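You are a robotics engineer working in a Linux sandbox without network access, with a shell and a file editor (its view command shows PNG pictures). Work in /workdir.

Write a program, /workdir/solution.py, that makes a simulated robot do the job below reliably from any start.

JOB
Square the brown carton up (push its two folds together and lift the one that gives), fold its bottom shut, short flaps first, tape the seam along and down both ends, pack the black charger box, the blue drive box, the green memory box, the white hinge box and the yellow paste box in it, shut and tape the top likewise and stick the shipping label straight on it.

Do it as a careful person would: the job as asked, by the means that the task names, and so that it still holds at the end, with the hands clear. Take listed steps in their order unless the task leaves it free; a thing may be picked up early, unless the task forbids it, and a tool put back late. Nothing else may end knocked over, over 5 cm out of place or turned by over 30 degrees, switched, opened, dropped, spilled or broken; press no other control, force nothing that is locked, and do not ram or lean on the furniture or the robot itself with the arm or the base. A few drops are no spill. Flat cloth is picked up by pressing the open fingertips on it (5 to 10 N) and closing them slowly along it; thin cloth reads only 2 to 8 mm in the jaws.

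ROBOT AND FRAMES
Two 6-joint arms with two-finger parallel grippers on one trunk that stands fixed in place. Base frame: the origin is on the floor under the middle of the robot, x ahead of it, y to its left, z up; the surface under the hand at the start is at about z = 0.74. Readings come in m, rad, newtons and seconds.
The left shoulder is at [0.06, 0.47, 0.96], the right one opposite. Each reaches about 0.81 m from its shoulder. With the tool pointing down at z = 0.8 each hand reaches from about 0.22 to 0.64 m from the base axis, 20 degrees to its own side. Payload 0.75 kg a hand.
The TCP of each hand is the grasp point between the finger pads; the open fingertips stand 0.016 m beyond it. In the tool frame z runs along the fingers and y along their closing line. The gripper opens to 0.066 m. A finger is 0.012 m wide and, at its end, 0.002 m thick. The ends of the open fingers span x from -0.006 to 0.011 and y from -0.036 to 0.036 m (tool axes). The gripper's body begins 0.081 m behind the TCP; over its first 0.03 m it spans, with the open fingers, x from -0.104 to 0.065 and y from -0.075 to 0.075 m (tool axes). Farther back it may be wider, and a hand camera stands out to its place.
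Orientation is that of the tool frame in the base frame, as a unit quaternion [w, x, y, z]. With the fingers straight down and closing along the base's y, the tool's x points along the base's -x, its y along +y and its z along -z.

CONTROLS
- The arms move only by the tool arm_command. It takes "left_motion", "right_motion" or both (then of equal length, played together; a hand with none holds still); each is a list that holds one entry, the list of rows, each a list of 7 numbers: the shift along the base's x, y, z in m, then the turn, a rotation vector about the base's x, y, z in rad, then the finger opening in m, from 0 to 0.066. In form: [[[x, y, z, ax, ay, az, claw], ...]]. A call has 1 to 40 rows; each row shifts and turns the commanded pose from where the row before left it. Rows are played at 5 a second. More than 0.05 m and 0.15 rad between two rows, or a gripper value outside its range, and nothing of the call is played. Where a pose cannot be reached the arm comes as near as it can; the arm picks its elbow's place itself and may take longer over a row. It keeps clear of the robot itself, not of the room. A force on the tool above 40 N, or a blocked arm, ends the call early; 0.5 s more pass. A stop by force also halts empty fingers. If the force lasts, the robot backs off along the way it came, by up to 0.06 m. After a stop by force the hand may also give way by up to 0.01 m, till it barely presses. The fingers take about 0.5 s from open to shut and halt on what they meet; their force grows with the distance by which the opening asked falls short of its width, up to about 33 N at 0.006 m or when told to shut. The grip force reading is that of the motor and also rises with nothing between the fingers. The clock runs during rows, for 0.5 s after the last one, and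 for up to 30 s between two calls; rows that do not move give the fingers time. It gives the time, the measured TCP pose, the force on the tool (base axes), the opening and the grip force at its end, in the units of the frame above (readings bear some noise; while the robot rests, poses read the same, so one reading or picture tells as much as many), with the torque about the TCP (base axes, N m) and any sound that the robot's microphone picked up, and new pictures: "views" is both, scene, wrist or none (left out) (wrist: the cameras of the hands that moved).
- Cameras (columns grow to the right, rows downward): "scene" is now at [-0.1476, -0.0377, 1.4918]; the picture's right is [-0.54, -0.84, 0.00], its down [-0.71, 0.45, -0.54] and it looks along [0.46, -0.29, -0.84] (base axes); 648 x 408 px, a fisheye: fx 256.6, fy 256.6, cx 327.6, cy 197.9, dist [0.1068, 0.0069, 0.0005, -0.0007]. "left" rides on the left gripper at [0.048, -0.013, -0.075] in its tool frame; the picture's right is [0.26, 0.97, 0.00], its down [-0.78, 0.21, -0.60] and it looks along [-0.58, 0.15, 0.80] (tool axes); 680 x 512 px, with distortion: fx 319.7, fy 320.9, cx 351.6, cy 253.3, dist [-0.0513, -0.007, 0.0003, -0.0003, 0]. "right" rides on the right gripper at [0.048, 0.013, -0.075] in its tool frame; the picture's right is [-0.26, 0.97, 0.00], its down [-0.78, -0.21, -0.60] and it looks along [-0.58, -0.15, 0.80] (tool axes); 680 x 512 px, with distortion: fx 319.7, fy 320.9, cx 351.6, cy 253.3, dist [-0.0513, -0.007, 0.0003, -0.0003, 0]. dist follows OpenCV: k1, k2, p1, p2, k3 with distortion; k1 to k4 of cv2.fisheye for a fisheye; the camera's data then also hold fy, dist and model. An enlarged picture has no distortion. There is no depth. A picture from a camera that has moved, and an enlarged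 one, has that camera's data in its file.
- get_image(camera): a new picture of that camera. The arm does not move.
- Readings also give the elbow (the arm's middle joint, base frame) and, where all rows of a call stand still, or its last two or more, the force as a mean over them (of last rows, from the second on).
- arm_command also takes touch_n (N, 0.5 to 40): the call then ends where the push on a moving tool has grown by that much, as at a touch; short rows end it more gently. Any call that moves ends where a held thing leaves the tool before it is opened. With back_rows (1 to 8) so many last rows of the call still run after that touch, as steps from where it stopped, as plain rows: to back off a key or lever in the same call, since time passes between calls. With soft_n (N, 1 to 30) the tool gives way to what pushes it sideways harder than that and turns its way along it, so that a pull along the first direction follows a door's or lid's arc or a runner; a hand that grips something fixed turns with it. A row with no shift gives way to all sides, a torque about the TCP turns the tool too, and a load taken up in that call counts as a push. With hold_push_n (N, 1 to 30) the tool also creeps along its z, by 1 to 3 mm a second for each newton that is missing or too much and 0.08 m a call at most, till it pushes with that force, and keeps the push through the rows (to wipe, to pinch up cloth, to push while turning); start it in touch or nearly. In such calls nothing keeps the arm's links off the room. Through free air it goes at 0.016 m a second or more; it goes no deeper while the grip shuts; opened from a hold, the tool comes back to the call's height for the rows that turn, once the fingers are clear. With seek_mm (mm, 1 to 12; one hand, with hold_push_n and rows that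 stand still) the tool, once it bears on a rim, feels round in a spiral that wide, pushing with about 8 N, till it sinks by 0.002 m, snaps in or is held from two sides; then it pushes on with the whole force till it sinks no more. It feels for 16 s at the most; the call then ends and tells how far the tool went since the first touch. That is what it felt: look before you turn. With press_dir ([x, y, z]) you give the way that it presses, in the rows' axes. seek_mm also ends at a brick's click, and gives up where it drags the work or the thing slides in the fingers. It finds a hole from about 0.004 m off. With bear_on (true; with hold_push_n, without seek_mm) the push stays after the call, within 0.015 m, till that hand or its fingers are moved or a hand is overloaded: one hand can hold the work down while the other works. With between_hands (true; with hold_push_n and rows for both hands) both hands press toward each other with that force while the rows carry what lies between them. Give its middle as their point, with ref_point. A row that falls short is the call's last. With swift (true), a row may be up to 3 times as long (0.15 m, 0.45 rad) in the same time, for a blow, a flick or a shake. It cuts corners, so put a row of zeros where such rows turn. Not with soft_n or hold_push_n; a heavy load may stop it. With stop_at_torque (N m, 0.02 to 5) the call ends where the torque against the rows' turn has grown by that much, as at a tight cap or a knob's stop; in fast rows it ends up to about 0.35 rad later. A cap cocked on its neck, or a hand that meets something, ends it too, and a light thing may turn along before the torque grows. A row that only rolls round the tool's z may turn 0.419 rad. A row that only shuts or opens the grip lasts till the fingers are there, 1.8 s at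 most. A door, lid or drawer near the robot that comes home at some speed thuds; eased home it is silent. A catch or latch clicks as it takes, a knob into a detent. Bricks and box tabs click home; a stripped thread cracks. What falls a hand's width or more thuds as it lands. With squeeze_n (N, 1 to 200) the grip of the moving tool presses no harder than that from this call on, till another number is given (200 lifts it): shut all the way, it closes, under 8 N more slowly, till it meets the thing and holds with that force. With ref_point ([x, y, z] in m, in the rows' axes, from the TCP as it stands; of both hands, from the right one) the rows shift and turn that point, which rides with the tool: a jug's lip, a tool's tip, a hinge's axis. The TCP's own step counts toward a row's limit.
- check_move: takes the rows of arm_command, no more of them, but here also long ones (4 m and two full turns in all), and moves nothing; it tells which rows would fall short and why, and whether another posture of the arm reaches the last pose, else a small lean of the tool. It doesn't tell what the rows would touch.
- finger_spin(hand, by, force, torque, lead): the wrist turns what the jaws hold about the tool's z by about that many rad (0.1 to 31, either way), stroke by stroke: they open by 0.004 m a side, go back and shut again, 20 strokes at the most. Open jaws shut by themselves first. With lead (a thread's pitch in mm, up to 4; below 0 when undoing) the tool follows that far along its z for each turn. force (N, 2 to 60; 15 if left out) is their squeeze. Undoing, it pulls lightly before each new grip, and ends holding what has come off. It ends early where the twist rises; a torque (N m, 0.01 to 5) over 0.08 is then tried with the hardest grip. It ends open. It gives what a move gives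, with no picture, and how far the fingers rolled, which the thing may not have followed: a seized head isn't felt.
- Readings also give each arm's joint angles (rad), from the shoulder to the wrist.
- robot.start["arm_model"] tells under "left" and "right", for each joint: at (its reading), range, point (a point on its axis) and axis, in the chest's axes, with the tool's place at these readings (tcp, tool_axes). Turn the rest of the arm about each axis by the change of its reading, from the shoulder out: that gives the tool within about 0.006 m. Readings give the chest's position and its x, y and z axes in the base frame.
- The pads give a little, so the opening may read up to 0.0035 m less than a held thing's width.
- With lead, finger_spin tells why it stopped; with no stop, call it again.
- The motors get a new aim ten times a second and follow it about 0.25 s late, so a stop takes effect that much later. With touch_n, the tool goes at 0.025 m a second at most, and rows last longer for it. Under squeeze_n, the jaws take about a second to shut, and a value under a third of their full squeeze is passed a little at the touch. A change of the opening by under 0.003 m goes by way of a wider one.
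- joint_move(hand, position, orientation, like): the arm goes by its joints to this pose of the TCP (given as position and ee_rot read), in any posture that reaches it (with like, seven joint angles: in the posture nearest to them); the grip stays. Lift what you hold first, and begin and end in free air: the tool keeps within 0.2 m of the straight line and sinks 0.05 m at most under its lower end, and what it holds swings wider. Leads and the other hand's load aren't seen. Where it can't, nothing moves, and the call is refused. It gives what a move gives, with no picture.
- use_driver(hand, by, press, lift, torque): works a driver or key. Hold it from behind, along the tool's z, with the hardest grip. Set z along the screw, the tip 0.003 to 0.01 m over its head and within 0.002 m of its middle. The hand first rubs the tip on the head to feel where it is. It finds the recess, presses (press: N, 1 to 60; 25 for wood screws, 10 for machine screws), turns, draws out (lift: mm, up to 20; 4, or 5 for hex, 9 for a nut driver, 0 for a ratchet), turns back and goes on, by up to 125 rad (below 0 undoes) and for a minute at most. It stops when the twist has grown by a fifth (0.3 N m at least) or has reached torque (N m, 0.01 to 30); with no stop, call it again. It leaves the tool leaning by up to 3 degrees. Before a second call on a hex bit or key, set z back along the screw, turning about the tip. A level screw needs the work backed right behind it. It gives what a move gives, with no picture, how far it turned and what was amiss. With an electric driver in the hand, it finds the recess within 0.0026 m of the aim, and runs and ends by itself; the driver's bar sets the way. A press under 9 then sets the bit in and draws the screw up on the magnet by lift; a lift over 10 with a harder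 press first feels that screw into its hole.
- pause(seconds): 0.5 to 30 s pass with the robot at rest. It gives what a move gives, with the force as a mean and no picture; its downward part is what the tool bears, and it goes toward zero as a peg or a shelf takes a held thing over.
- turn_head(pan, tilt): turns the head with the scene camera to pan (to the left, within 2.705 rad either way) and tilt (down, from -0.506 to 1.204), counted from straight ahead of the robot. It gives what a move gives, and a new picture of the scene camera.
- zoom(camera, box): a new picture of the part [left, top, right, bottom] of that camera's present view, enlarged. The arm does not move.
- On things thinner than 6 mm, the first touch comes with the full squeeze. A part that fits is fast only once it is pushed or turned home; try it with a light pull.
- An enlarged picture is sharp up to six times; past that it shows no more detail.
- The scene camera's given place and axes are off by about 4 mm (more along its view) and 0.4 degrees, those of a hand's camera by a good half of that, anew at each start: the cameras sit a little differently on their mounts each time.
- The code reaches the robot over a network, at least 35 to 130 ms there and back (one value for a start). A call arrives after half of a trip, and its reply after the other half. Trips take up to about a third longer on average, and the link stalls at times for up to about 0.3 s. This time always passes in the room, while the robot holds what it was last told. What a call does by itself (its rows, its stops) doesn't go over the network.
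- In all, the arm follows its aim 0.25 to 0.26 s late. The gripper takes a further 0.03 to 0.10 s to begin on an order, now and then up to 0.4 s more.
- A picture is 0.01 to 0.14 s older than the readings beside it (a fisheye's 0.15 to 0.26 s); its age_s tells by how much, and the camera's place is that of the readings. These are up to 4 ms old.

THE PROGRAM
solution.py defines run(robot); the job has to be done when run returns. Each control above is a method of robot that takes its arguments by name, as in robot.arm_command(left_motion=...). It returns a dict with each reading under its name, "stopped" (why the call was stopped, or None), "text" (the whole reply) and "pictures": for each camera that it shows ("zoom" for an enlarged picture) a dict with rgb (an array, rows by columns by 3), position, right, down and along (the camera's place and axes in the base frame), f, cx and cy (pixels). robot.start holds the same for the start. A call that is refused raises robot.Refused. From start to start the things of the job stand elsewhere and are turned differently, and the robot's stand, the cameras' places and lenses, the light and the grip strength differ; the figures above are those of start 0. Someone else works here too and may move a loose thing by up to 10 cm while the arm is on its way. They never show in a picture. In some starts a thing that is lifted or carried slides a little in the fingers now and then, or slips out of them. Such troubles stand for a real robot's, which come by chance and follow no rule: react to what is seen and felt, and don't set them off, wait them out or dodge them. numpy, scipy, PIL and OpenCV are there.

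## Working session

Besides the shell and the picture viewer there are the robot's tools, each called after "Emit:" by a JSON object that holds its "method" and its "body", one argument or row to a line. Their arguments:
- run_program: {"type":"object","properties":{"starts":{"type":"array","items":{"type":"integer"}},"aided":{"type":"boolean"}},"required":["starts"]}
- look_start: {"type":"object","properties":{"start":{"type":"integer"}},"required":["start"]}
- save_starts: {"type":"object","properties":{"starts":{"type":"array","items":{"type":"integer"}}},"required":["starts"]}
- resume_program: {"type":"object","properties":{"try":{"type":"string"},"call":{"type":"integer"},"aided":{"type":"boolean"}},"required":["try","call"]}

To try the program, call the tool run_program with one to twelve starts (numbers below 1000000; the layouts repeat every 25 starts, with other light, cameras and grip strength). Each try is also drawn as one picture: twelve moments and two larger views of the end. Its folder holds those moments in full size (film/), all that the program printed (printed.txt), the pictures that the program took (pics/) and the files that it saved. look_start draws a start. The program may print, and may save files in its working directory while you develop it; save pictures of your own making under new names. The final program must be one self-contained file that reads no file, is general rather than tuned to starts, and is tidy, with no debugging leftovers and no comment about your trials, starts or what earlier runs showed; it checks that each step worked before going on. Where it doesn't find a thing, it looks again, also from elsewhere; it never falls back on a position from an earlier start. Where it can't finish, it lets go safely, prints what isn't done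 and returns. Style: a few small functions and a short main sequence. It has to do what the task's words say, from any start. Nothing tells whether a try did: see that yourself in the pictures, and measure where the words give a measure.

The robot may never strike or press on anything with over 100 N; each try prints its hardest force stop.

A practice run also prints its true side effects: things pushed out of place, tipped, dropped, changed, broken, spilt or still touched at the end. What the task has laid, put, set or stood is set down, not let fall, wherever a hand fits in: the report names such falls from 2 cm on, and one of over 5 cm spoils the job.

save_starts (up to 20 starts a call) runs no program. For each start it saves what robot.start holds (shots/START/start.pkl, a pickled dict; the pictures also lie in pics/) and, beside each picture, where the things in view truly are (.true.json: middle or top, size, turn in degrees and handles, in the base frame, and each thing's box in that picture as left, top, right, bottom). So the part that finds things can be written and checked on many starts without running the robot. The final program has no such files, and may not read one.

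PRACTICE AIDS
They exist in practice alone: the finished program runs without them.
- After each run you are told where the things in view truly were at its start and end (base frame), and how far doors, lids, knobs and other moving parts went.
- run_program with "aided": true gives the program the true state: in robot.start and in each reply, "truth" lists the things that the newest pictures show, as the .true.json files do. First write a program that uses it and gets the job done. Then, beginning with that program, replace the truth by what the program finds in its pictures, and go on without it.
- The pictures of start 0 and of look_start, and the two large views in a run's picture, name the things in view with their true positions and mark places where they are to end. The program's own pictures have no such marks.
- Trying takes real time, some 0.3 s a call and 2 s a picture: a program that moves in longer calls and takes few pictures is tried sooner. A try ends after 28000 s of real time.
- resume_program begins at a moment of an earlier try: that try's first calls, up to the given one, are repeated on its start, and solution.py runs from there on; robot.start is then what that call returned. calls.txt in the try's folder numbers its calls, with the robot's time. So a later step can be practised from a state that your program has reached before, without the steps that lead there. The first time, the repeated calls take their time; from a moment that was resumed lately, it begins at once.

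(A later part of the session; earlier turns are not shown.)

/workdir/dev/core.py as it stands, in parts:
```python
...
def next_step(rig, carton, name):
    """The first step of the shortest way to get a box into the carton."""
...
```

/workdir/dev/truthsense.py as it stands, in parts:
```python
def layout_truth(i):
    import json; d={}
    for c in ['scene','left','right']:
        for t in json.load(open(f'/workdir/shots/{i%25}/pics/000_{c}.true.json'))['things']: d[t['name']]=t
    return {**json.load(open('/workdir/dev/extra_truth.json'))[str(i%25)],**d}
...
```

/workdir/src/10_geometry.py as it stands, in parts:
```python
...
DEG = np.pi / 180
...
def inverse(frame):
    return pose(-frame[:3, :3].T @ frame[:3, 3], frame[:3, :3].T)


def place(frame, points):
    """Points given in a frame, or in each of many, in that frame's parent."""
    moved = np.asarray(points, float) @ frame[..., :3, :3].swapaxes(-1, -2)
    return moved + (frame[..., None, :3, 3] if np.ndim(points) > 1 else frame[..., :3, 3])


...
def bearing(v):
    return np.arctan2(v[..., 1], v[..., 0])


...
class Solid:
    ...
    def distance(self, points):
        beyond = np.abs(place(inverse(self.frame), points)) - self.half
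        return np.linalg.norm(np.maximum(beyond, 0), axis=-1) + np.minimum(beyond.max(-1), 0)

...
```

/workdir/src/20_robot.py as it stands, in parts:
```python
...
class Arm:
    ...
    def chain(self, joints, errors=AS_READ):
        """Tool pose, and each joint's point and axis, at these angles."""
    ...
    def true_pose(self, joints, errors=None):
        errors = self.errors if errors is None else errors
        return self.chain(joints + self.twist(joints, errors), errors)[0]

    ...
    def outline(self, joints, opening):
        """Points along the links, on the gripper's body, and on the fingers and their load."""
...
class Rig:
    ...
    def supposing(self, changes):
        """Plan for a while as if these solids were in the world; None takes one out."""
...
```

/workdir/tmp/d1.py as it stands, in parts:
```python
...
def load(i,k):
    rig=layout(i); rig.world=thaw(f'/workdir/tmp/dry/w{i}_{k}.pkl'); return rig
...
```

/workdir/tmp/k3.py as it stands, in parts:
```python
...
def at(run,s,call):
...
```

```bash
cd /workdir && cat dev/harness.py dev/truthsense.py dev/build.py dev/e.py dev/ed.py dev/lg.sh; cat src/30_calibrate.py | sed -n 1,60p
```

```text
# ======== development harness ========
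import re, pickle, os, sys, time, traceback
np.set_printoptions(precision=3, suppress=True, linewidth=200)
_LOG = None
_RIG = None
def note(*a):
    global _LOG
    if _LOG is None: _LOG = open('log.txt', 'a')
    print('[%s]' % (getattr(_RIG, 'calls', '-')), *[round(x, 4) if isinstance(x, float) else x for x in a], file=_LOG, flush=True)
def keep(name, what):
    pickle.dump(freeze(what), open('%03d_%s.pkl' % (getattr(_RIG, 'calls', 0), name), 'wb'))
def freeze(o):
    import io
    class P(pickle.Pickler):
        def reducer_override(self, x):
            if isinstance(x, type) and x.__module__ == Rig.__module__: return (eval, ('__import__("builtins")._CLS[%r]' % x.__name__,))
            return NotImplemented
    b = io.BytesIO(); P(b).dump(o); return b.getvalue()
def thaw(path):
    import builtins
    builtins._CLS = globals()
    return pickle.loads(pickle.load(open(path, 'rb')))
_call = Rig.call
def _traced(self, control, **k):
    global _RIG
    _RIG = self
    r = _call(self, control, **k)
    self.calls = getattr(self, 'calls', 0) + 1
    if control in ('arm_command', 'pause', 'joint_move'):
        s = ''
        with open('raw.pkl','ab') as f: pickle.dump([(self.calls,a.name,a.command,a.reading,a.joints,a.force,r[a.name+'_wrist_torque'],r['stopped'],list(k)) for a in self.arms],f)
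        for a in self.arms:
            if control != 'arm_command' or a.name + '_motion' in k:
                g = gap(a.goal, a.pose)
                s += ' %s p%s e%s r%.1f F%s w%.1f %s' % (a.name[0].upper(), np.round(a.pose[:3, 3], 3), np.round(g[:3] * 1000).astype(int), np.linalg.norm(g[3:]) / DEG, np.round(a.force).astype(int), a.width * 1000, np.round(a.joints, 1) if control!='arm_command' or len(k[a.name+'_motion'][0])>14 else '')
        note('t%.0f' % r['t'], s, {x: y for x, y in k.items() if 'motion' not in x and control!='joint_move'} or '', *[l.replace('the force on the tool changed by as much as was asked','touch').replace('; the commanded pose now lies on the row\'s line, as far along as the tool got','')[:200] for l in r['text'].split('\n') if not re.match(r'(t:|left_|right_|chest|head|left joints|right joints|stops so far)',l)])
    if 'right_wrist_torque' in r: self.torque=np.array(r['right_wrist_torque'])
    if r.get('truth'): self.truth = {**getattr(self, 'truth', {}), **{t['name']: t for t in r['truth']}}; self.fresh = {t['name']: t for t in r['truth']}
    return r
Rig.call = _traced
def checkpoint(rig, name=''):
    robot = rig.robot
    rig.robot = None
    pickle.dump(freeze(rig), open('ck_%d.pkl' % rig.calls, 'wb'))
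    rig.robot = robot
    note('CHECKPOINT', name, rig.calls)
    if name: print('ck', name, rig.calls)
def restore(robot, run=None, call=None):
    """state of the earlier try whose readings match the resumed start"""
    global _RIG
    import glob
    rig = thaw('/workdir/runs/%s/ck_%d.pkl' % (run, call))
    rig.robot = robot
    _RIG = rig
    return rig
def angles(rig):
    return {''.join(w[0] for w in k[13:].split()): t['now'] for k, t in getattr(rig, 'fresh', {}).items() if 'now' in t}
def snap(rig, name, points=None, arm=None):
    v = rig.look(arm) if arm else rig.survey(points)
    cv2.imwrite('s%03d_%s.png' % (rig.calls, name), v.rgb[:, :, ::-1])
    c = getattr(rig, 'fresh', {}).get('brown carton')
    note('snap', name, c and (c['centre'], c['yaw'], c['tilt'], c['size']), angles(rig))
    keep(name, pack_view(v))
    return v

def seat(arm):
    s=-arm.side
    return pose([0.048,0.013*s,-0.075],Rotation.from_matrix(np.c_[[-0.26*s,0.97,0],[-0.78,-0.21*s,-0.6],[-0.58,-0.15*s,0.8]]).as_matrix())
def viewpose(arm,target,dist,axes):
    """TCP pose with these axes whose camera has the target in the picture's middle-top"""
    c=seat(arm); d=unit(c[:3,2]-0.15*c[:3,1])
    return pose(np.array(target)-axes@(c[:3,3]+dist*d),axes)
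def wz(rig,arm,name,pts,v=None):
    v=v or rig.look(arm); u=v.pixels(np.array(pts)).reshape(-1,2); m=(u.max(0)+u.min(0))/2; h=np.ptp(u,axis=0).max()/2
    z=View(rig.call('zoom',camera=arm.name,box=[int(max(0,m[0]-h)),int(max(0,m[1]-h)),int(min(680,m[0]+h)),int(min(512,m[1]+h))])['pictures']['zoom'])
    z.pose=v.pose@inverse(v.told)@z.told
    cv2.imwrite('s%03d_%s.png'%(rig.calls,name),z.rgb[:,:,::-1]); keep(name,z); return z

HALF=np.array([0.1235,0.0935,0.05])
def truebox(rig):
    """carton frame from truth: x to the left wall, z to the top, y to the back wall"""
    t=rig.truth; c=np.array(t['brown carton']['centre']); f=rig.fresh
    for k in ('left wall','right wall','back wall'):
        if 'brown carton '+k in f: z=-unit(f['brown carton '+k]['axis']); break
    else: z=None
    for k,s in (('front bottom flap',1),('back bottom flap',-1),('front top flap',-1),('back top flap',1)):
        if 'brown carton '+k in f: x=s*unit(f['brown carton '+k]['axis']); break
    else: x=None
    y=unit(np.cross(z,x)); x=np.cross(y,z)
    w=[f['brown carton '+k]['now'] for k in ('left wall','right wall') if 'brown carton '+k in f]+[180-f['brown carton back wall']['now'] for k in [0] if 'brown carton back wall' in f]
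    a=np.mean(w)*DEG
    B=pose(c+0.00175*y+0.09*(y*np.sin(a)-x*np.cos(a)),np.c_[x,y,z]); note('box',B[:3,3],x,z,a/DEG)
    return B,a
def trueflat(rig):
    t=rig.truth['brown carton']; return pose(np.r_[t['centre'][:2],TABLE],turn(Z*(t['yaw']+90)*DEG))
def truegun(rig,guess):
    """frame at the roller's middle from truth; guess = its rough pose"""
    g=getattr(rig,'fresh',{}).get('red tape gun')
    if not g: note('no gun truth'); return guess
    c=np.array(g['centre']); h=np.array(g['handles'][0])-c
    def res(v):
        M=turn(v)@guess[:3,:3]; w=np.hypot(*M[:2,0])
        return np.r_[(M@[-0.093,-0.017,0]-h)/0.001,(np.arccos(M[2,2])/DEG-g['tilt'])/0.5,w*wrap(bearing(M[:,0])-g['yaw']*DEG)/DEG/0.5,v/0.2]
    s=optimize.least_squares(res,np.zeros(3)); M=turn(s.x)@guess[:3,:3]
    out=pose(c+M@[0.139,-0.052,0],M); note('truegun',gap(guess,out)[:3]*1000,gap(guess,out)[3:]/DEG,s.fun[:5]); return out
def layout_truth(i):
    import json; d={}
    for c in ['scene','left','right']:
        for t in json.load(open(f'/workdir/shots/{i%25}/pics/000_{c}.true.json'))['things']: d[t['name']]=t
    return {**json.load(open('/workdir/dev/extra_truth.json'))[str(i%25)],**d}
def pack_view(v):
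    d={k:x for k,x in v.__dict__.items() if k not in('rgb','tones','arm')}; d['arm']=v.arm and v.arm.name
    d['jpg']=cv2.imencode('.jpg',v.rgb,[1,97])[1]; d['mask']=cv2.imencode('.png',np.isnan(v.tones[...,0]).astype(np.uint8))[1]; return d
def unpack_view(d,mask=True):
    v=View.__new__(View); v.__dict__.update(d); v.rgb=cv2.imdecode(d['jpg'],1)
    if mask: v.tones[cv2.imdecode(d['mask'],0)>0]=np.nan
    return v
def true_frame(rig,name,guess):
    f=getattr(rig,'fresh',{})
    if name in BOXES and name in f:
        t=f[name]; a=bearing(guess[:3,0]); return level(*t['centre'],a+wrap(t['yaw']*DEG-a,np.pi))
    if name=='tape gun' and 'red tape gun' in f: t=f['red tape gun']; return level(*t['centre'][:2],TABLE,t['yaw']*DEG)
    if name=='label feeder' and 'shipping label' in f: t=f['shipping label']; return level(*t['centre'],(t['yaw']+90)*DEG)@pose(-LABEL_SEAT)
    if name=='held gun' and 'red tape gun' in f: return truegun(rig,guess@pose(ROLLER))@pose(-ROLLER)
    if name=='carton' and 'brown carton' in f:
        c=rig.world['carton']; B,a=truebox(rig); y=unit(B[:3,0]*[1,1,0]); y*=np.sign(y@guess[:3,1]); F=level(B[0,3],B[1,3],TABLE,bearing(y)-np.pi/2)
        if c.tumbles==0: F=level(*f['brown carton']['centre'][:2],TABLE,bearing(y)-np.pi/2)
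        return F
@contextlib.contextmanager
def hush():
    global note; n=note; note=lambda *a:0
    try: yield
    finally: note=n
def witness(rig,name,s,views):
    with hush():
        try: F=true_frame(rig,name,s.frame)
        except Exception: F=None
    P=pose(ROLLER) if name=='held gun' else np.eye(4); old=rig.right.pose@inverse(rig.right.hold) if name=='held gun' else rig.world[name].frame
    fmt=lambda g:'%.0f %.0f %.0f %.1f'%(*g[:3]*1000,np.linalg.norm(g[3:])/DEG)
    note('SEE',name.split()[0],''.join(v.arm.name[0] if v.arm else 'h' for v in views),'%.2f %.2f'%s[:2],'moved',fmt(gap(old@P,s.frame@P)),'err',fmt(gap(F@P,s.frame@P)) if F is not None else '?',
         *(['lean',rig.world['carton'].lean,angles(rig)] if name=='carton' else []))
    rig.seen=getattr(rig,'seen',0)+1
    keep('see%d_%s'%(rig.seen,name.split()[0]),dict(name=name,s=s,views=[pack_view(v) for v in views],true=F,old=old,thing=rig.world.get(name) if name=='carton' else None,hold=getattr(rig.right,'hold',None)))
def probe(rig,c):
    R=rig.right; want=inverse(c.lid)@R.goal@inverse(R.hold)@pose(ROLLER); got=inverse(c.lid)@R.pose@inverse(R.hold)@pose(ROLLER)
    note('ROLL want',np.round(want[:3,3]*1000),'got',np.round(got[:3,3]*1000),'w%.1f'%(R.width*1000),'T%.2f'%(getattr(rig,'torque',Z)@c.lid[:3,0]),rig.heard.replace('heard: ',' ')[-40:])
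def job(rig,first=0,last=99):
    for k,(what,step) in list(enumerate(steps()))[first:last]:
        note('STEP',k,what); rig.step=k
        persist(rig,lambda rig:step(rig,rig.world['carton']))
        c=rig.world['carton']; snap(rig,'step%02d'%k,c.corners); rig.step=k+1; checkpoint(rig)
def run(robot):
    try: main(robot); print('END')
    except Exception as e:
        note(traceback.format_exc()); print('ERR step',getattr(_RIG,'step',-1),'call',getattr(_RIG,'calls',0),str(e)[:100],[f.name for f in traceback.extract_tb(e.__traceback__)][-4:])
#!/usr/bin/env python3
"""build.py [exp.py] : concatenates src (+ harness + experiment) into solution.py"""
import sys,glob
s=''.join(open(f).read() for f in sorted(glob.glob('/workdir/src/*.py')))
open('/workdir/dev/core.py','w').write(s)
if len(sys.argv)>1:
    s+='\n\n'+open('/workdir/dev/harness.py').read()+'\n'+open('/workdir/dev/truthsense.py').read()+'\n\n'+open(sys.argv[1]).read()
compile(s,'solution.py','exec')
open('/workdir/solution.py','w').write(s)
def main(robot):
    rig=Rig(robot); rig.calls=0; calibrate(rig); scan(rig); rig.step=0; checkpoint(rig); job(rig)
import os
os.chdir('/workdir')
def sub(f,a,b,n=1):
    f='/workdir/src/'+[x for x in os.listdir('/workdir/src') if x.startswith(f)][0] if f[0].isdigit() else f
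    s=open(f).read(); assert s.count(a)>=1,(f,a[:60]); assert n==0 or s.count(a)==1,('many',f,a[:60]); open(f,'w').write(s.replace(a,b))
def cut(f,a,b,new):
    """replace from marker a up to (not including) marker b; b=None: to the end"""
    f='/workdir/src/'+[x for x in os.listdir('/workdir/src') if x.startswith(f)][0] if f[0].isdigit() else f
    s=open(f).read(); i=s.index(a); j=len(s) if b is None else s.index(b,i+1); open(f,'w').write(s[:i]+new+s[j:])
#!/bin/bash
# lg.sh run start from to : compact log between calls
cd /workdir; awk -v a=${3:-0} -v b=${4:-9999} '{n=substr($1,2)+0} $1~/^\[[0-9]+\]/ && n>=a && n<=b' runs/$1_start$2/log.txt | grep -vE "\] (way|plan|box|CHECKPOINT|bundle|scan|snap) " | grep -E "${G:-.}" | sed -E "s/ \[[-0-9. ]{20,}\]//g; s/ r[0-9.]+ F/ F/g; s/\[ +/[/g; s/ +/ /g; s/([^0-9])0\./\1./g; s/'//g" | cut -c1-${W:-190}


# ---------------------------------------------------------------- calibration

PARKED = np.array([-0.1, -0.35, 1.75, 0.0, 1.55, -0.1])
LOOKOUTS = np.array([[0.94, -0.2, 1.97, -0.29, 0.85, 0.66], [0.89, -0.19, 2.4, -1.22, 0.74, 0.26],
                     [1.12, 0.06, 1.59, -0.66, 1.46, -0.99], [0.84, 0.7, 0.89, -0.47, 1.7, 0.22],
                     [0.9, 0.3, 1.4, 0.1, 1.0, 1.4], [0.53, -0.06, 2.3, 1.15, 0.55, -0.34],
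                     [-0.25, -0.06, 2.25, 0.99, 1.17, -1.14], [-0.45, -0.54, 2.31, 0.84, 1.6, -0.82]])


def joint_path(arm, joints, steps=8):
    """Poses that lead the arm straight through its joint space to these angles."""
    return [arm.true_pose(q) for q in np.linspace(arm.plan, joints, steps + 1)[1:]]


def parked(arm):
    return Plan(1, arm, {}, [], PARKED[None], OPEN)


def park(rig, *arms):
    for arm in arms:
        if np.abs(arm.plan - PARKED).max() > 0.01:
            rig.travel(arm, PARKED, OPEN)


def find_tracks(views):
    """Marks seen in several pictures: rows of (mark, picture), their slopes, and the marks' rough places."""
    sift, found = cv2.SIFT_create(nfeatures=900, contrastThreshold=0.02), []
    for view in views:
        grey = cv2.cvtColor(view.rgb, cv2.COLOR_RGB2GRAY)
        keys, codes = sift.detectAndCompute(grey, None)
        pixels = np.array([key.pt for key in keys]) - 0.25
        found.append((view.slopes(pixels), view.rays(pixels), np.sqrt(codes / codes.sum(1, keepdims=True))))
    first = np.cumsum([0] + [len(f[0]) for f in found])
    links = []
    for i, j in itertools.combinations(range(len(views)), 2):
        if not (views[i].arm or views[j].arm):
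            continue
        distance = 2 - 2 * found[i][2] @ found[j][2].T
        nearest = np.partition(distance, 1, axis=1)
        a = np.flatnonzero(nearest[:, 0] < 0.55 * nearest[:, 1])
        b = distance[a].argmin(1)
        normal = unit(np.cross(found[i][1][a], views[j].eye - views[i].eye))
        likely = np.abs((normal * found[j][1][b]).sum(1)) < 0.2
        likely &= np.linalg.norm(found[i][0][a] - found[j][0][b], axis=1) > 0.01
        a, b = a[likely], b[likely]
        if len(a) >= 12:
            _, good = cv2.findEssentialMat(found[i][0][a], found[j][0][b], np.eye(3), cv2.RANSAC, 0.99, 0.003, 300)
            if good is not None and good.sum() >= 10:
                links += list(np.c_[a + first[i], b + first[j]][good.ravel() > 0])
    graph = sparse.coo_matrix((np.ones(len(links)), np.transpose(links)), shape=(first[-1],) * 2)
    groups = sparse.csgraph.connected_components(graph, directed=False)[1]
    owner = np.repeat(np.arange(len(views)), np.diff(first))
    slopes, rays = (np.vstack([f[k] for f in found]) for k in (0, 1))
    eyes = np.array([view.eye for view in views])
    rows, marks = [], []
    for group in np.flatnonzero(np.bincount(groups) >= 3):
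        keys = np.flatnonzero(groups == group)
        across = np.eye(3) - rays[keys, :, None] * rays[keys, None, :]
```

```bash
cd /workdir && G=. W=230 dev/lg.sh 074 79 0 9999 | grep -n "STEP 9" ; G=. W=250 dev/lg.sh 074 79 0 9999 | awk '/STEP 9/{f=1} f{print; n++} n>42{exit}'; ls runs/074_start79 | grep -v "_see" | tr '\n' ' '
```

```text
243:[261] STEP 9 pack the green memory box
[261] STEP 9 pack the green memory box
[262] t614 R p[.348 -.495 1.119] e[1 0 0] F[1 0 -2] w65.9 
[263] SEE carton h .12 .49 moved 2 -12 0 .3 err -1 -1 0 .9 lean .0 {rtf: -.0, btf: .4, ftf: .6, rw: 87.9, ltf: -.0, bw: 92.1, rbf: 89.9}
[264] SEE green h .43 .64 moved -0 -0 0 .2 err -1 -0 0 .3
[265] t621 L p[.528 -.052 .823] e[-2 -1 3] F[-4 4 1] w23.9 
[266] SEE green l .38 .63 moved -1 0 0 .4 err -2 -0 0 .1
[267] t623 L p[.527 -.053 .78 ] e[-2 -2 1] F[-3 5 3] w23.9 
[268] t625 L p[.528 -.054 .775] e[-1 -4 6] F[-3 5 4] w23.9 
[269] t628 L p[.489 -.098 .824] e[-6 -2 1] F[4 -8 -2] w23.9 
[270] SEE green l .47 .68 moved 34 47 0 .2 err -1 0 0 .4
[271] SEE green lh .47 .68 moved 34 47 0 .2 err -1 0 0 .4
[272] t635 L p[.349 .497 1.116] e[1 -1 0] F[3 0 2] w66.0 
[273] SEE carton h .12 .50 moved 0 0 0 .5 err -1 -0 0 .4 lean .0 {rtf: -.0, btf: .4, ftf: .6, rw: 87.9, ltf: -.0, bw: 92.1, rbf: 89.9}
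[274] SEE green h .43 .64 moved -0 -1 0 .2 err -1 -1 0 .2
[275] t641 L p[.527 -.053 .822] e[-3 -2 2] F[-3 5 1] w23.5 
[276] SEE green l .39 .63 moved -1 1 0 .4 err -2 0 0 .1
[277] t643 L p[.525 -.052 .781] e[-4 -2 2] F[-4 5 3] w23.5 
[278] t645 L p[.526 -.054 .775] e[-3 -4 6] F[-1 1 4] w23.5 
[279] t649 L p[.49 -.098 .824] e[-4 -2 1] F[3 -7 -4] w23.5 
[280] SEE green l .43 .64 moved 34 47 0 .2 err -1 0 0 .5
[281] SEE green lh .43 .64 moved 34 47 0 .2 err -1 0 0 .5
[282] t656 L p[.347 .497 1.117] e[-1 -1 2] F[3 -1 2] w65.5 
[283] SEE carton h .12 .49 moved 0 -0 0 .6 err -1 -1 0 1.0 lean .0 {rtf: -.0, btf: .4, ftf: .6, rw: 87.9, ltf: -.0, bw: 92.1, rbf: 89.9}
[284] SEE green h .42 .62 moved 0 -1 0 .2 err -1 -1 0 .3
[285] t662 L p[.528 -.052 .822] e[-3 -1 2] F[-2 4 2] w24.5 
[286] SEE green l .35 .59 moved -1 1 0 .2 err -2 0 0 .0
[287] t664 L p[.528 -.053 .783] e[-1 -3 4] F[-1 2 2] w24.5 
[288] t666 L p[.528 -.054 .775] e[-1 -3 6] F[-1 3 4] w24.5 
[289] t670 L p[.49 -.098 .824] e[-4 -2 1] F[3 -6 -4] w24.5 
[290] SEE green l .37 .58 moved 34 47 0 .3 err -0 1 0 .5
[291] SEE green lh .37 .58 moved 34 47 0 .3 err -0 1 0 .5
[292] t676 L p[.347 .498 1.117] e[-1 1 1] F[4 0 1] w65.9 
[293] SEE carton h .12 .49 moved -1 -0 0 .1 err -1 -1 0 .9 lean .0 {rtf: -.0, btf: .4, ftf: .6, rw: 87.9, ltf: -.0, bw: 92.1, rbf: 89.9}
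[294] SEE green h .44 .65 moved -0 -1 0 .3 err -1 -1 0 .3
[295] t683 L p[.526 -.053 .821] e[-4 -2 1] F[-4 6 2] w23.8 
[296] SEE green l .39 .63 moved -1 1 0 .3 err -2 0 0 .0
[297] t685 L p[.525 -.053 .782] e[-4 -3 3] F[-2 4 3] w23.8 
[298] t687 L p[.527 -.054 .775] e[-2 -4 6] F[-2 4 4] w23.8 
[299] t691 L p[.487 -.099 .824] e[-7 -3 1] F[4 -5 -3] w23.8 
[300] SEE green l .48 .70 moved 35 48 0 .3 err 0 1 0 .6
[301] SEE green lh .48 .70 moved 35 48 0 .3 err 0 1 0 .6
[302] t697 L p[.347 .497 1.114] e[-1 0 -1] F[3 0 2] w65.4 
[303] SEE carton h .12 .49 moved 0 -0 0 .1 err -1 -1 0 .8 lean .0 {rtf: -.0, btf: .4, ftf: .6, rw: 87.9, ltf: -.0, bw: 92.1, rbf: 89.9}
063_step00.pkl 086_step01.pkl 096_short.pkl 102_step02.pkl 113_long.pkl 122_step03.pkl 194_tape.pkl 195_step04.pkl 219_step05.pkl 238_step06.pkl 253_stowed.pkl 254_step07.pkl 261_step08.pkl calls.txt ck_102.pkl ck_122.pkl ck_195.pkl ck_219.pkl ck_238.pkl ck_254.pkl ck_261.pkl ck_42.pkl ck_63.pkl ck_86.pkl film film.png log.txt pics printed.txt raw.pkl s063_step00.png s086_step01.png s096_short.png s102_step02.png s113_long.png s122_step03.png s195_step04.png s219_step05.png s238_step06.png s253_stowed.png s254_step07.png s261_step08.png solution.py 
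```

```bash
cd /workdir && cat dev/sim.py; cat tmp/k3.py; cat tmp/t9.py; cat dev/sv.py
```

```text
"""offline kinematic stand-in: from sim import *; rig=layout(i)"""
import sys,glob,json,pickle,builtins,os,types,time
_src=''.join(open(f).read() for f in sorted(glob.glob('/workdir/src/*.py')))+open('/workdir/dev/harness.py').read()+open('/workdir/dev/truthsense.py').read()
exec(compile(_src,'core','exec'),globals())
LOG=[]
STARTS=[i for i in range(25) if i!=19]
def note(*a): LOG.append(a)
def keep(*a,**k): pass
snap=checkpoint=wz=probe=witness=stage=keep
def _fake(self,control,**k):
    self.calls=getattr(self,'calls',0)+1
    for a in self.arms:
        a.joints=a.plan; a.reading=a.command; a.width=a.opening+(0 if not len(a.carried) else .02 if a.opening==0 else .006)
        if a.name+'_motion' in k: self.t=getattr(self,'t',0)+(0.2*len(k[a.name+'_motion'][0])+0.6)/sum('_motion' in x for x in k)
    self.heard='rip'
    return {'stopped':None,'text':''}
Rig.call=_fake
_row=Arm.row
def _checked(self,aim):
    before=self.plan; r=_row(self,aim); q,sp=self.posture(aim.pose,self.plan)
    m=min(15*sp,(q-self.limits[0]).min(),(self.limits[1]-q).min(),0.9-np.abs(q-before).max())
    if m<0.02: LOG.append(('ROW',self.name,round(m,2),sys._getframe(3).f_code.co_name))
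    return r
Arm.row=_checked
def locate(rig,name,hands=()): return np.eye(4)
def find_lean(rig,carton): carton.lean=0
def find_hold(rig,play): pass
def bare_places(c,v): return []
Rig.look=lambda s,a:None
def pack_view(v): pass
def find_folds(rig,carton,numbers): return [90]
def find_carton(rig,expected,former): rig.world['carton']=expected; return True
def tape_shows(rig,carton): return True
Rig.survey=lambda self,p:None
def tones_of(v,p): return np.tile([1,-.2,-.3],(len(p),1))
def find_label(rig,carton): return Sighting(1,float(hasattr(rig.left,'hold')),label_place(carton))
def layout(i):
    rig=Rig(types.SimpleNamespace(start=pickle.load(open(f'/workdir/shots/{i}/start.pkl','rb'))))
    for a in rig.arms: a.plan=a.joints=PARKED.copy(); a.goal=a.command=a.reading=a.true_pose(a.plan)
    rig.world,rig.zone=thaw(f'/workdir/tmp/world{i}.pkl'); LOG.clear()
    return rig
_plan=Rig.plan
def _why(self,arm,make,opening,touch=(),beside=None,onward=False,**ch):
    p=_plan(self,arm,make,opening,touch,beside,onward,**ch); q=p.postures
    if not WHY: LOG[-1]=LOG[-1]+('',); return p
    R={'q%d'%(j+1):np.minimum(q[:,j]-arm.limits[0,j],arm.limits[1,j]-q[:,j])/0.25 for j in range(6)}
    R['sing']=(q[:,4]*np.sign(q[0,4])-0.1)/0.25
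    R['jump']=np.r_[0.8-np.abs(np.diff(q,axis=0)).max(-1),1]/0.25
    poses=densified(np.array([[arm.goal]*onward+[a.pose for a in p.run if a.pose is not None]]))[0]
    R['reach']=(15*arm.solve(poses,q[0])[1]-0.05)/0.25
    links,body,ends=arm.outline(q,opening); n=len(q)
    for k,s in self.world.items():
        k2=k[:5]
        R['link/'+k2]=(s.distance(links).reshape(n,-1).min(1)-0.04)/0.025; R['body/'+k2]=s.distance(body).reshape(n,-1).min(1)/0.025
        if k not in touch: R['end/'+k2]=s.distance(ends).reshape(n,-1).min(1)/0.025
    c=self.clearance(arm,q,opening,touch,beside)/0.025
    k=min(R,key=lambda k:R[k].min()); why='%s@%.0f%%'%(k,100*R[k].argmin()/len(R[k])) if R[k].min()<c+1e-6 else 'other'
    LOG[-1]=LOG[-1]+(why,); return p
WHY=True
Rig.plan=_why
_sweep=Rig.sweep
def _sw(self,points):
    s=_sweep(self,points); k=min((k for k in self.world if k not in('table','carton')),key=lambda k:self.world[k].distance(s.points).min())
    LOG.append(('plan','sweep','-',s.score,{},k[:5])); return s
Rig.sweep=_sw
def report(v=False,lim=.3):
    out=[]
    for a in LOG:
        if a[0]=='plan' and (v or a[3]<lim): out.append('%s %s %.2f %s %s'%(a[1].split('.')[0].replace('plan_',''),a[2][0],a[3],list(a[4].values()) if v else '',a[5] if a[3]<0.6 else ''))
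        if a[0]=='way' and a[3]<0.01: out.append('way %s %d %.3f'%a[1:4])
        if a[0]=='ROW' and str(a[1:2]+a[3:]) not in out: out.append(str(a[1:2]+a[3:]))
    LOG.clear(); return out
def lenient():
    def enter(self,*plans):
        for p in plans:
            a=p.arm; a.plan=a.joints=p.postures[0]; a.goal=a.command=a.true_pose(a.plan); a.opening=p.opening
    Rig.enter=enter; Rig.travel=lambda self,a,q,o:(setattr(a,'plan',q),setattr(a,'goal',a.true_pose(q)))
import sys; sys.path.insert(0,'/workdir/tmp')
from d1 import *
def at(run,s,call):
    cks=sorted(int(f.split('_')[-1][:-4]) for f in glob.glob(f'/workdir/runs/{run}_start{s}/ck_*.pkl')); rig=thaw(f'/workdir/runs/{run}_start{s}/ck_{max(c for c in cks if c<=call)}.pkl')
    for f in sorted(glob.glob(f'/workdir/runs/{run}_start{s}/*_see*.pkl')):
        n=int(os.path.basename(f)[:3])
        if rig.calls<n<=call:
            d=thaw(f)
            if d['name'] in rig.world: rig.world[d['name']].frame=d['s'].frame
    for a in rig.arms: a.plan=a.joints=PARKED.copy(); a.goal=a.command=a.reading=a.true_pose(a.plan)
    return rig
if __name__=='__main__':
    ims=[]
    for s,call,name in ((47,338,'white hinge box'),(46,397,'green memory box'),(48,265,'green memory box'),(36,412,'green memory box')):
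        rig=at('071',s,call); b=rig.world[name]; t=time.time()
        st=next_step(rig,rig.world['carton'],name); print(s,b.middle,bearing(b.frame[:3,0])/DEG,[reach(a,b.middle).round(3) for a in rig.arms],st and st[1] and st[1].middle,tally(),time.time()-t)
        ims.append(picture(rig,str(s),S=420))
    sheet(ims)
import sys; sys.path.insert(0,'/workdir/dev')
import sim
from sim import *
sim.WHY=False
def grip(self,arm,opening,**k):
    self.move({arm:[Aim(opening=opening)]}); arm.width=opening+.006 if opening else .02
Rig.grip=grip
def rooms():
    r=' '.join('%.2f'%a[1] if a[0]=='room' else a[1][:3]+('!' if a[2] is None else '') if a[0]=='aside' else a[1] if a[0]=='route' else 'T(%s)'%a[1] if a[0]=='TROUBLE' else 'ROW'+a[3] for a in LOG if a[0] in('room','aside','TROUBLE','route','ROW')); LOG.clear(); return r
_ts=take_step
def ts(rig,name,plans,moved):
    LOG.append(('route',('d' if len(plans)==1 else 'c' if moved else 's')+plans[0].arm.name[0].upper())); _ts(rig,name,plans,moved)
sim.take_step=ts
for i in map(int,sys.argv[1:]):
    rig=layout(i); t=time.time(); out=[]
    try:
        for k,(what,step) in enumerate(steps()):
            pickle.dump(freeze(rig.world),open(f'/workdir/tmp/dry/w{i}_{k}.pkl','wb'))
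            step(rig,rig.world['carton']); r=rooms()
            if r: out+=['%d:%s'%(k,r)]
    except Failed as e: out+=['%d:'%k,rooms(),'FAIL',str(e)]
    print(i,*out,'%.0fs robot %.0fs'%(time.time()-t,rig.t),flush=True)
#!/usr/bin/env python3
"""sv.py out cols scale pattern... : overlays of saved sightings (magenta = found, cyan = truth)"""
import sys; sys.path.insert(0,'/workdir/dev')
from data import *
def look_of(d):
    n=d['name']; return d['thing'].look if n=='carton' else Gun.look if 'gun' in n else new_feeder().look if 'feeder' in n else new_box(n).look
if __name__=='__main__':
    ims=[]
    for pat in sys.argv[4:]:
        for f in sorted(glob.glob('/workdir/runs/'+pat)):
            d=thaw(f)
            if 'views' not in d: ims.append(unpack_view(d).rgb); continue
            for v in map(unpack_view,d['views']):
                im=v.rgb.copy(); im[np.isnan(v.tones[...,0])]//=2
                if d['true'] is not None: show(v,look_of(d),d['true'],(0,255,255),im)
                ims.append(show(v,look_of(d),d['s'].frame,im=im)); cv2.putText(im,f.split('_start')[1][:-4],(3,22),0,.7,(255,255,0),2)
    save(sys.argv[1],tile(ims,int(sys.argv[2])),float(sys.argv[3]))
```

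```bash
cd /workdir && cat > tmp/k4.py <<'E'
import sys; sys.path.insert(0,'/workdir/tmp')
from k3 import *
import sim; sim.WHY=True
rig=at('074',79,264); name='green memory box'; b=rig.world[name]
st=next_step(rig,rig.world['carton'],name); p=st[0][0]
print(p.score,p.choice,b.middle,bearing(b.frame[:3,0])/DEG,st[1].middle)
f=rig.world['label feeder']; print('feeder',f.middle,bearing(f.frame[:3,0])/DEG,f.half)
with rig.supposing({name:None}):
  for q in p.postures:
    links,body,ends=p.arm.outline(q,p.opening)
    r={k[:6]:[round(float(s.distance(x).min()-o)*1000) for x,o in((links,.04),(body,0),(ends,0))] for k,s in rig.world.items()}
    print(p.arm.true_pose(q)[:3,3],{k:v for k,v in r.items() if min(v)<30})
print(place(inverse(f.frame),p.arm.outline(p.postures[3],p.opening)[1])[np.argsort(f.distance(p.arm.outline(p.postures[3],p.opening)[1]))[:4]])
print(layout_truth(79).keys())
for k,t in layout_truth(79).items():
    if 'feeder' in k or 'label' in k: print(k,t)
E
python3 tmp/k4.py; python3 dev/sv.py a 2 0.9 '074_start79/266_see*' '074_start79/270_see*'
```

```text
0.16499194061092665 {'point': array([-0.03 ,  0.005,  0.009]), 'extra': 5, 'swing': 18} [ 0.567 -0.056  0.749] 8.279420153250545 [ 0.533 -0.103  0.749]
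feeder [0.593 0.068 0.777] -7.42282331693486 [0.071 0.06  0.037]
[ 0.53  -0.051  0.82 ] {'label ': [139, 40, 26]}
[ 0.53  -0.051  0.795] {'label ': [120, 18, 18]}
[ 0.53  -0.051  0.77 ] {'table': [127, 35, 14], 'label ': [102, 10, 18]}
[ 0.53  -0.051  0.77 ] {'table': [127, 35, 14], 'label ': [102, 10, 18]}
[ 0.513 -0.074  0.77 ] {'table': [122, 31, 14], 'label ': [116, 13, 47]}
[ 0.495 -0.097  0.769] {'table': [116, 28, 14]}
[ 0.495 -0.097  0.769] {'table': [116, 28, 14]}
[ 0.495 -0.097  0.794] {}
[ 0.495 -0.097  0.819] {}
[[-0.065 -0.034  0.048]
 [-0.076 -0.057  0.048]
 [-0.084 -0.025  0.025]
 [-0.095 -0.048  0.025]]
dict_keys(['black charger box', 'brown carton inside', 'blue drive box', 'green memory box', 'white hinge box', 'yellow paste box', 'shipping label', 'brown carton back wall', 'grey pack shell', 'brown carton left wall', 'brown carton back top flap', 'brown carton front top flap', 'brown carton left top flap', 'brown carton back bottom flap', 'brown carton front bottom flap', 'brown carton left bottom flap', 'lithium cell', 'brown carton', 'cell cradle', 'label feeder', 'red tape gun', 'brown carton right bottom flap'])
shipping label {'name': 'shipping label', 'centre': [0.582, 0.07, 0.815], 'size': [0.091, 0.12, 0.0], 'yaw': -98.0, 'tilt': 0, 'foot_top_z': [0.815, 0.816], 'box': [696, 63, 785, 190]}
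label feeder {'name': 'label feeder', 'centre': [0.605, 0.067, 0.777], 'size': [0.12, 0.118, 0.075], 'yaw': -98.0, 'tilt': 0, 'foot_top_z': [0.74, 0.815]}
```

View /workdir/tmp/a.png

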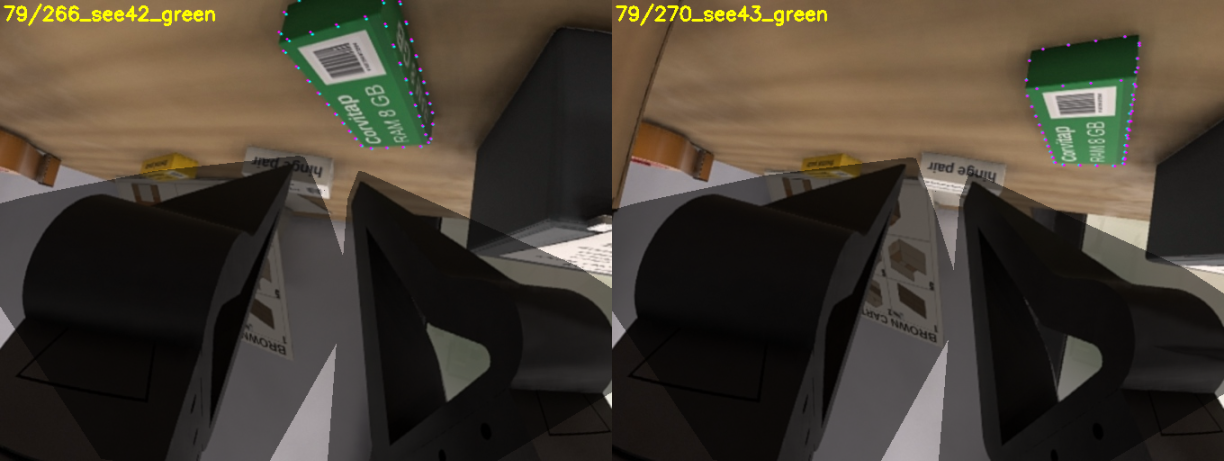

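```bash
cd /workdir && grep -n "TROUBLE" runs/074_start90/log.txt | cut -c1-260; G=. W=230 dev/lg.sh 074 90 0 9999 | awk '/STEP 7/{f=1} f{print; n++} n>24{exit}' | tail -12;  grep -E "^\[(3[0-9][0-9]|4[0-9][0-9])\] (way|plan plan_inside|plan plan_pick)" runs/074_start90/log.txt | tail -8 | cut -c1-200; tail -5 runs/074_start90/calls.txt | cut -c1-300
```

```text
380:[225] TROUBLE the tape gun has turned in the fingers
625:[340] TROUBLE the tape gun has turned in the fingers
899:[466] TROUBLE the tape has a gap or a short end
1237:[632] TROUBLE the robot refused a call (it found no way there; nothing moved)
1265:[650] TROUBLE the robot refused a call (it found no way there; nothing moved)
1293:[668] TROUBLE the robot refused a call (it found no way there; nothing moved)
1321:[686] TROUBLE the robot refused a call (it found no way there; nothing moved)
[621] t1246 R p[.43 .009 .833] e[-2 2 -2] F[-5 -6 1] w65.5 
[622] SEE blue r .23 .62 moved -0 1 0 .0 err -1 1 0 .3
[623] t1249 R p[.429 .008 .76 ] e[-3 1 0] F[-7 -7 3] w65.4 
[624] t1251 R p[.43 .009 .76 ] e[-2 1 0] F[-2 -2 3] w50.4 {squeeze_n: 200}
[625] t1252 R p[.431 .009 .838] e[-1 1 3] F[3 3 -2] w50.4 
[626] t1256 R p[.503 .015 1.112] e[-1 2 1] F[5 4 -3] w50.4 
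[627] t1257 L p[.342 .496 1.114] e[-3 1 -1] F[1 0 2] w65.9 R p[.51 . 1.116] e[-1 4 -4] F[4 3 -1] w50.4 
[628] t1258 R p[.515 .022 1.127] e[-7 133 -3] F[-3 -3 0] w50.4 
[629] t1259 L p[.342 .497 1.114] e[-3 1 -1] F[1 0 1] w65.9 R p[.507 .015 1.106] e[3 2 -5] F[4 4 -2] w50.4 
[630] t1263 R p[.435 .006 .836] e[2 -1 1] F[-3 -3 0] w50.4 
[631] t1266 R p[.431 .006 .76 ] e[-1 -1 0] F[-5 -6 2] w50.4 
[632] t1268 R p[.432 .007 .76 ] e[0 0 0] F[-1 -1 1] w63.6 {squeeze_n: 200}
[460] way left 0 0.147 0.025
[462] way left 0 0.1475 0.025
[463] way right 0 0.1425 0.025
[465] way right 0 0.1456 0.025
[468] way right 0 0.0417 0.025
[475] way right 0 0.0259 0.025
[476] way left 0 0.0763 0.025
[497] way left 1 0.0173 0.0143
682 1365.4 s arm_command
683 1366.3 s joint_move
684 1370.1 s arm_command
685 1373.3 s arm_command
686 1374.9 s arm_command
```

```bash
cd /workdir && for s in 89 97 75 77; do echo == $s; grep -nE "force on the tool|blocked" runs/074_start$s/log.txt | cut -c1-420; done; grep -h "hardest" runs/074_start{89,97,75,77}/printed.txt
```

```text
== 89
566:[218] t581  L p[ 0.363 -0.08   0.877] e[ 8  4 18] r0.8 F[ 3 -3 -2] w59.6 [ 1.   0.7  1.7 -0.8 -0.6  0.5] R p[ 0.406 -0.355  0.893] e[11 -3 34] r5.6 F[2 1 4] w0.0 [-0.1  0.3  2.7 -0.8 -1.2 -1.2]  stopped in row 26 (right hand): the force on the tool passed its limit at 46 N (the readings are from after the stop); the commanded pose is now the measured one
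612:[248] t638  L p[ 0.344 -0.165  0.828] e[21  6 26] r1.9 F[ 0  0 -1] w59.4  R p[ 0.317 -0.442  0.83 ] e[ 2 -1 27] r2.9 F[-3 -2  2] w14.0   stopped in row 2 (right hand): the force on the tool passed its limit at 56 N (the readings are from after the stop); the commanded pose is now the measured one
== 97
373:[226] t546  L p[ 0.371 -0.163  0.827] e[9 6 5] r1.3 F[ 4 -4 -4] w60.0 [ 1.   1.   1.  -1.8 -0.5  1.5] R p[ 0.355 -0.441  0.849] e[ 5 -1 26] r4.7 F[0 0 5] w0.0 [-0.5  0.2  2.7 -1.5 -1.  -0.7]  stopped in row 29 (right hand): the force on the tool passed its limit at 56 N (the readings are from after the stop); the commanded pose is now the measured one
== 75
535:[206] t518  L p[ 0.402 -0.082  0.872] e[ 3  3 10] r0.5 F[ 3 -2 -2] w60.1 [ 0.8  0.8  1.3 -1.7 -0.6  1.4] R p[ 0.406 -0.357  0.893] e[12 -3 35] r6.3 F[3 0 1] w0.3 [ 0.1  0.3  2.8 -0.5 -1.3 -1.3]  stopped in row 26 (right hand): the force on the tool passed its limit at 50 N (the readings are from after the stop); the commanded pose is now the measured one
== 77
615:[210] t506  L p[ 0.409 -0.079  0.871] e[7 5 9] r0.5 F[ 1 -2 -2] w60.2 [ 0.8  0.8  1.3 -1.7 -0.6  1.4] R p[ 0.402 -0.354  0.894] e[12 -1 35] r6.5 F[2 1 2] w0.0 [ 0.1  0.3  2.7 -0.4 -1.2 -1.3]  stopped in row 26 (right hand): the force on the tool passed its limit at 61 N (the readings are from after the stop); the commanded pose is now the measured one
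```

```bash
cd /workdir && cat > tmp/k5.py <<'E'
import sys; sys.path.insert(0,'/workdir/tmp')
from k3 import *
def raw(run,s):
    f=open(f'/workdir/runs/{run}_start{s}/raw.pkl','rb'); out={}
    while True:
        try: r=pickle.load(f)
        except EOFError: return out
        out[r[0][0]]=r
if __name__=='__main__':
  for s,c in ((89,218),(89,248),(97,226),(75,206),(77,210)):
    rig=at('074',s,c); a=rig.right; r=raw('074',s)[c][1]; q=r[4]
    links,body,ends=a.outline(q,0); tool,pts,_=a.chain(q)
    print(s,c,q,'elbow',pts[2],'wrist',pts[3],'z',tool[:3,2],'x',tool[:3,0])
    print('   ',{k[:6]:v for k,v in {k:[round(float(o.distance(x).min()-m)*1000) for x,m in((links,.04),(body,0),(ends,0))] for k,o in rig.world.items()}.items() if min(v)<70})
    up=np.linspace(pts[1],pts[2],12); print('    body to upper arm',spatial.cKDTree(up).query(body)[0].min().round(3),'to shoulder axis',np.linalg.norm((body-a.shoulder)[:,:2],axis=1).min().round(3),'lowest',body[body[:,2].argmin()],'nearest',body[body[:,0].argmin()])
E
python3 tmp/k5.py; ls runs/074_start75/film; sed -n '200,210p' runs/074_start75/calls.txt; ls pics | head -20
```

```text
89 218 [-0.085  0.279  2.66  -0.786 -1.198 -1.162] elbow [ 0.199 -0.482  1.232] wrist [ 0.259 -0.487  0.938] z [ 0.771  0.596 -0.224] x [ 0.544 -0.8   -0.253]
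    {'tape g': [128, 60, 78]}
    body to upper arm 0.174 to shoulder axis 0.181 lowest [ 0.34  -0.424  0.832] nearest [ 0.24  -0.34   0.922]
89 248 [-0.626  0.278  2.744 -1.48  -1.    -0.822] elbow [ 0.173 -0.552  1.232] wrist [ 0.202 -0.573  0.934] z [ 0.605  0.596 -0.527] x [ 0.362 -0.796 -0.485]
    {'table': [156, 64, 77], 'trunk': [60, 18, 79], 'wall': [55, 79, 158], 'tape g': [171, 75, 42]}
    body to upper arm 0.133 to shoulder axis 0.127 lowest [ 0.23  -0.509  0.804] nearest [ 0.176 -0.538  0.923]
97 226 [-0.476  0.218  2.657 -1.506 -0.968 -0.69 ] elbow [ 0.169 -0.526  1.24 ] wrist [ 0.239 -0.562  0.951] z [ 0.555  0.639 -0.533] x [ 0.45  -0.769 -0.454]
    {'trunk': [87, 58, 120], 'carton': [168, 65, 76], 'wall': [67, 89, 167]}
    body to upper arm 0.158 to shoulder axis 0.163 lowest [ 0.265 -0.504  0.821] nearest [ 0.21  -0.534  0.939]
75 206 [ 0.068  0.256  2.75  -0.515 -1.251 -1.303] elbow [ 0.193 -0.461  1.235] wrist [ 0.234 -0.458  0.938] z [ 0.827  0.525 -0.2  ] x [ 0.492 -0.849 -0.195]
    {'carton': [189, 85, 43]}
    body to upper arm 0.166 to shoulder axis 0.171 lowest [ 0.329 -0.413  0.83 ] nearest [ 0.226 -0.427  0.914]
77 210 [ 0.083  0.263  2.741 -0.434 -1.221 -1.298] elbow [ 0.195 -0.459  1.234] wrist [ 0.236 -0.455  0.937] z [ 0.855  0.468 -0.222] x [ 0.427 -0.88  -0.207]
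    {'carton': [190, 86, 50]}
    body to upper arm 0.161 to shoulder axis 0.168 lowest [ 0.325 -0.409  0.831] nearest [ 0.221 -0.421  0.914]
00_0s.png
01_40s.png
02_82s.png
03_141s.png
04_205s.png
05_267s.png
06_378s.png
07_494s.png
08_695s.png
09_954s.png
10_1059s.png
11_1197s.png
200 505.7 s joint_move
201 508.7 s arm_command
202 508.8 s get_image
203 508.9 s zoom
204 510.5 s arm_command
205 512.3 s arm_command
206 518.3 s arm_command
207 519.1 s joint_move
208 519.9 s joint_move
209 520.6 s joint_move
210 521.4 s joint_move
```

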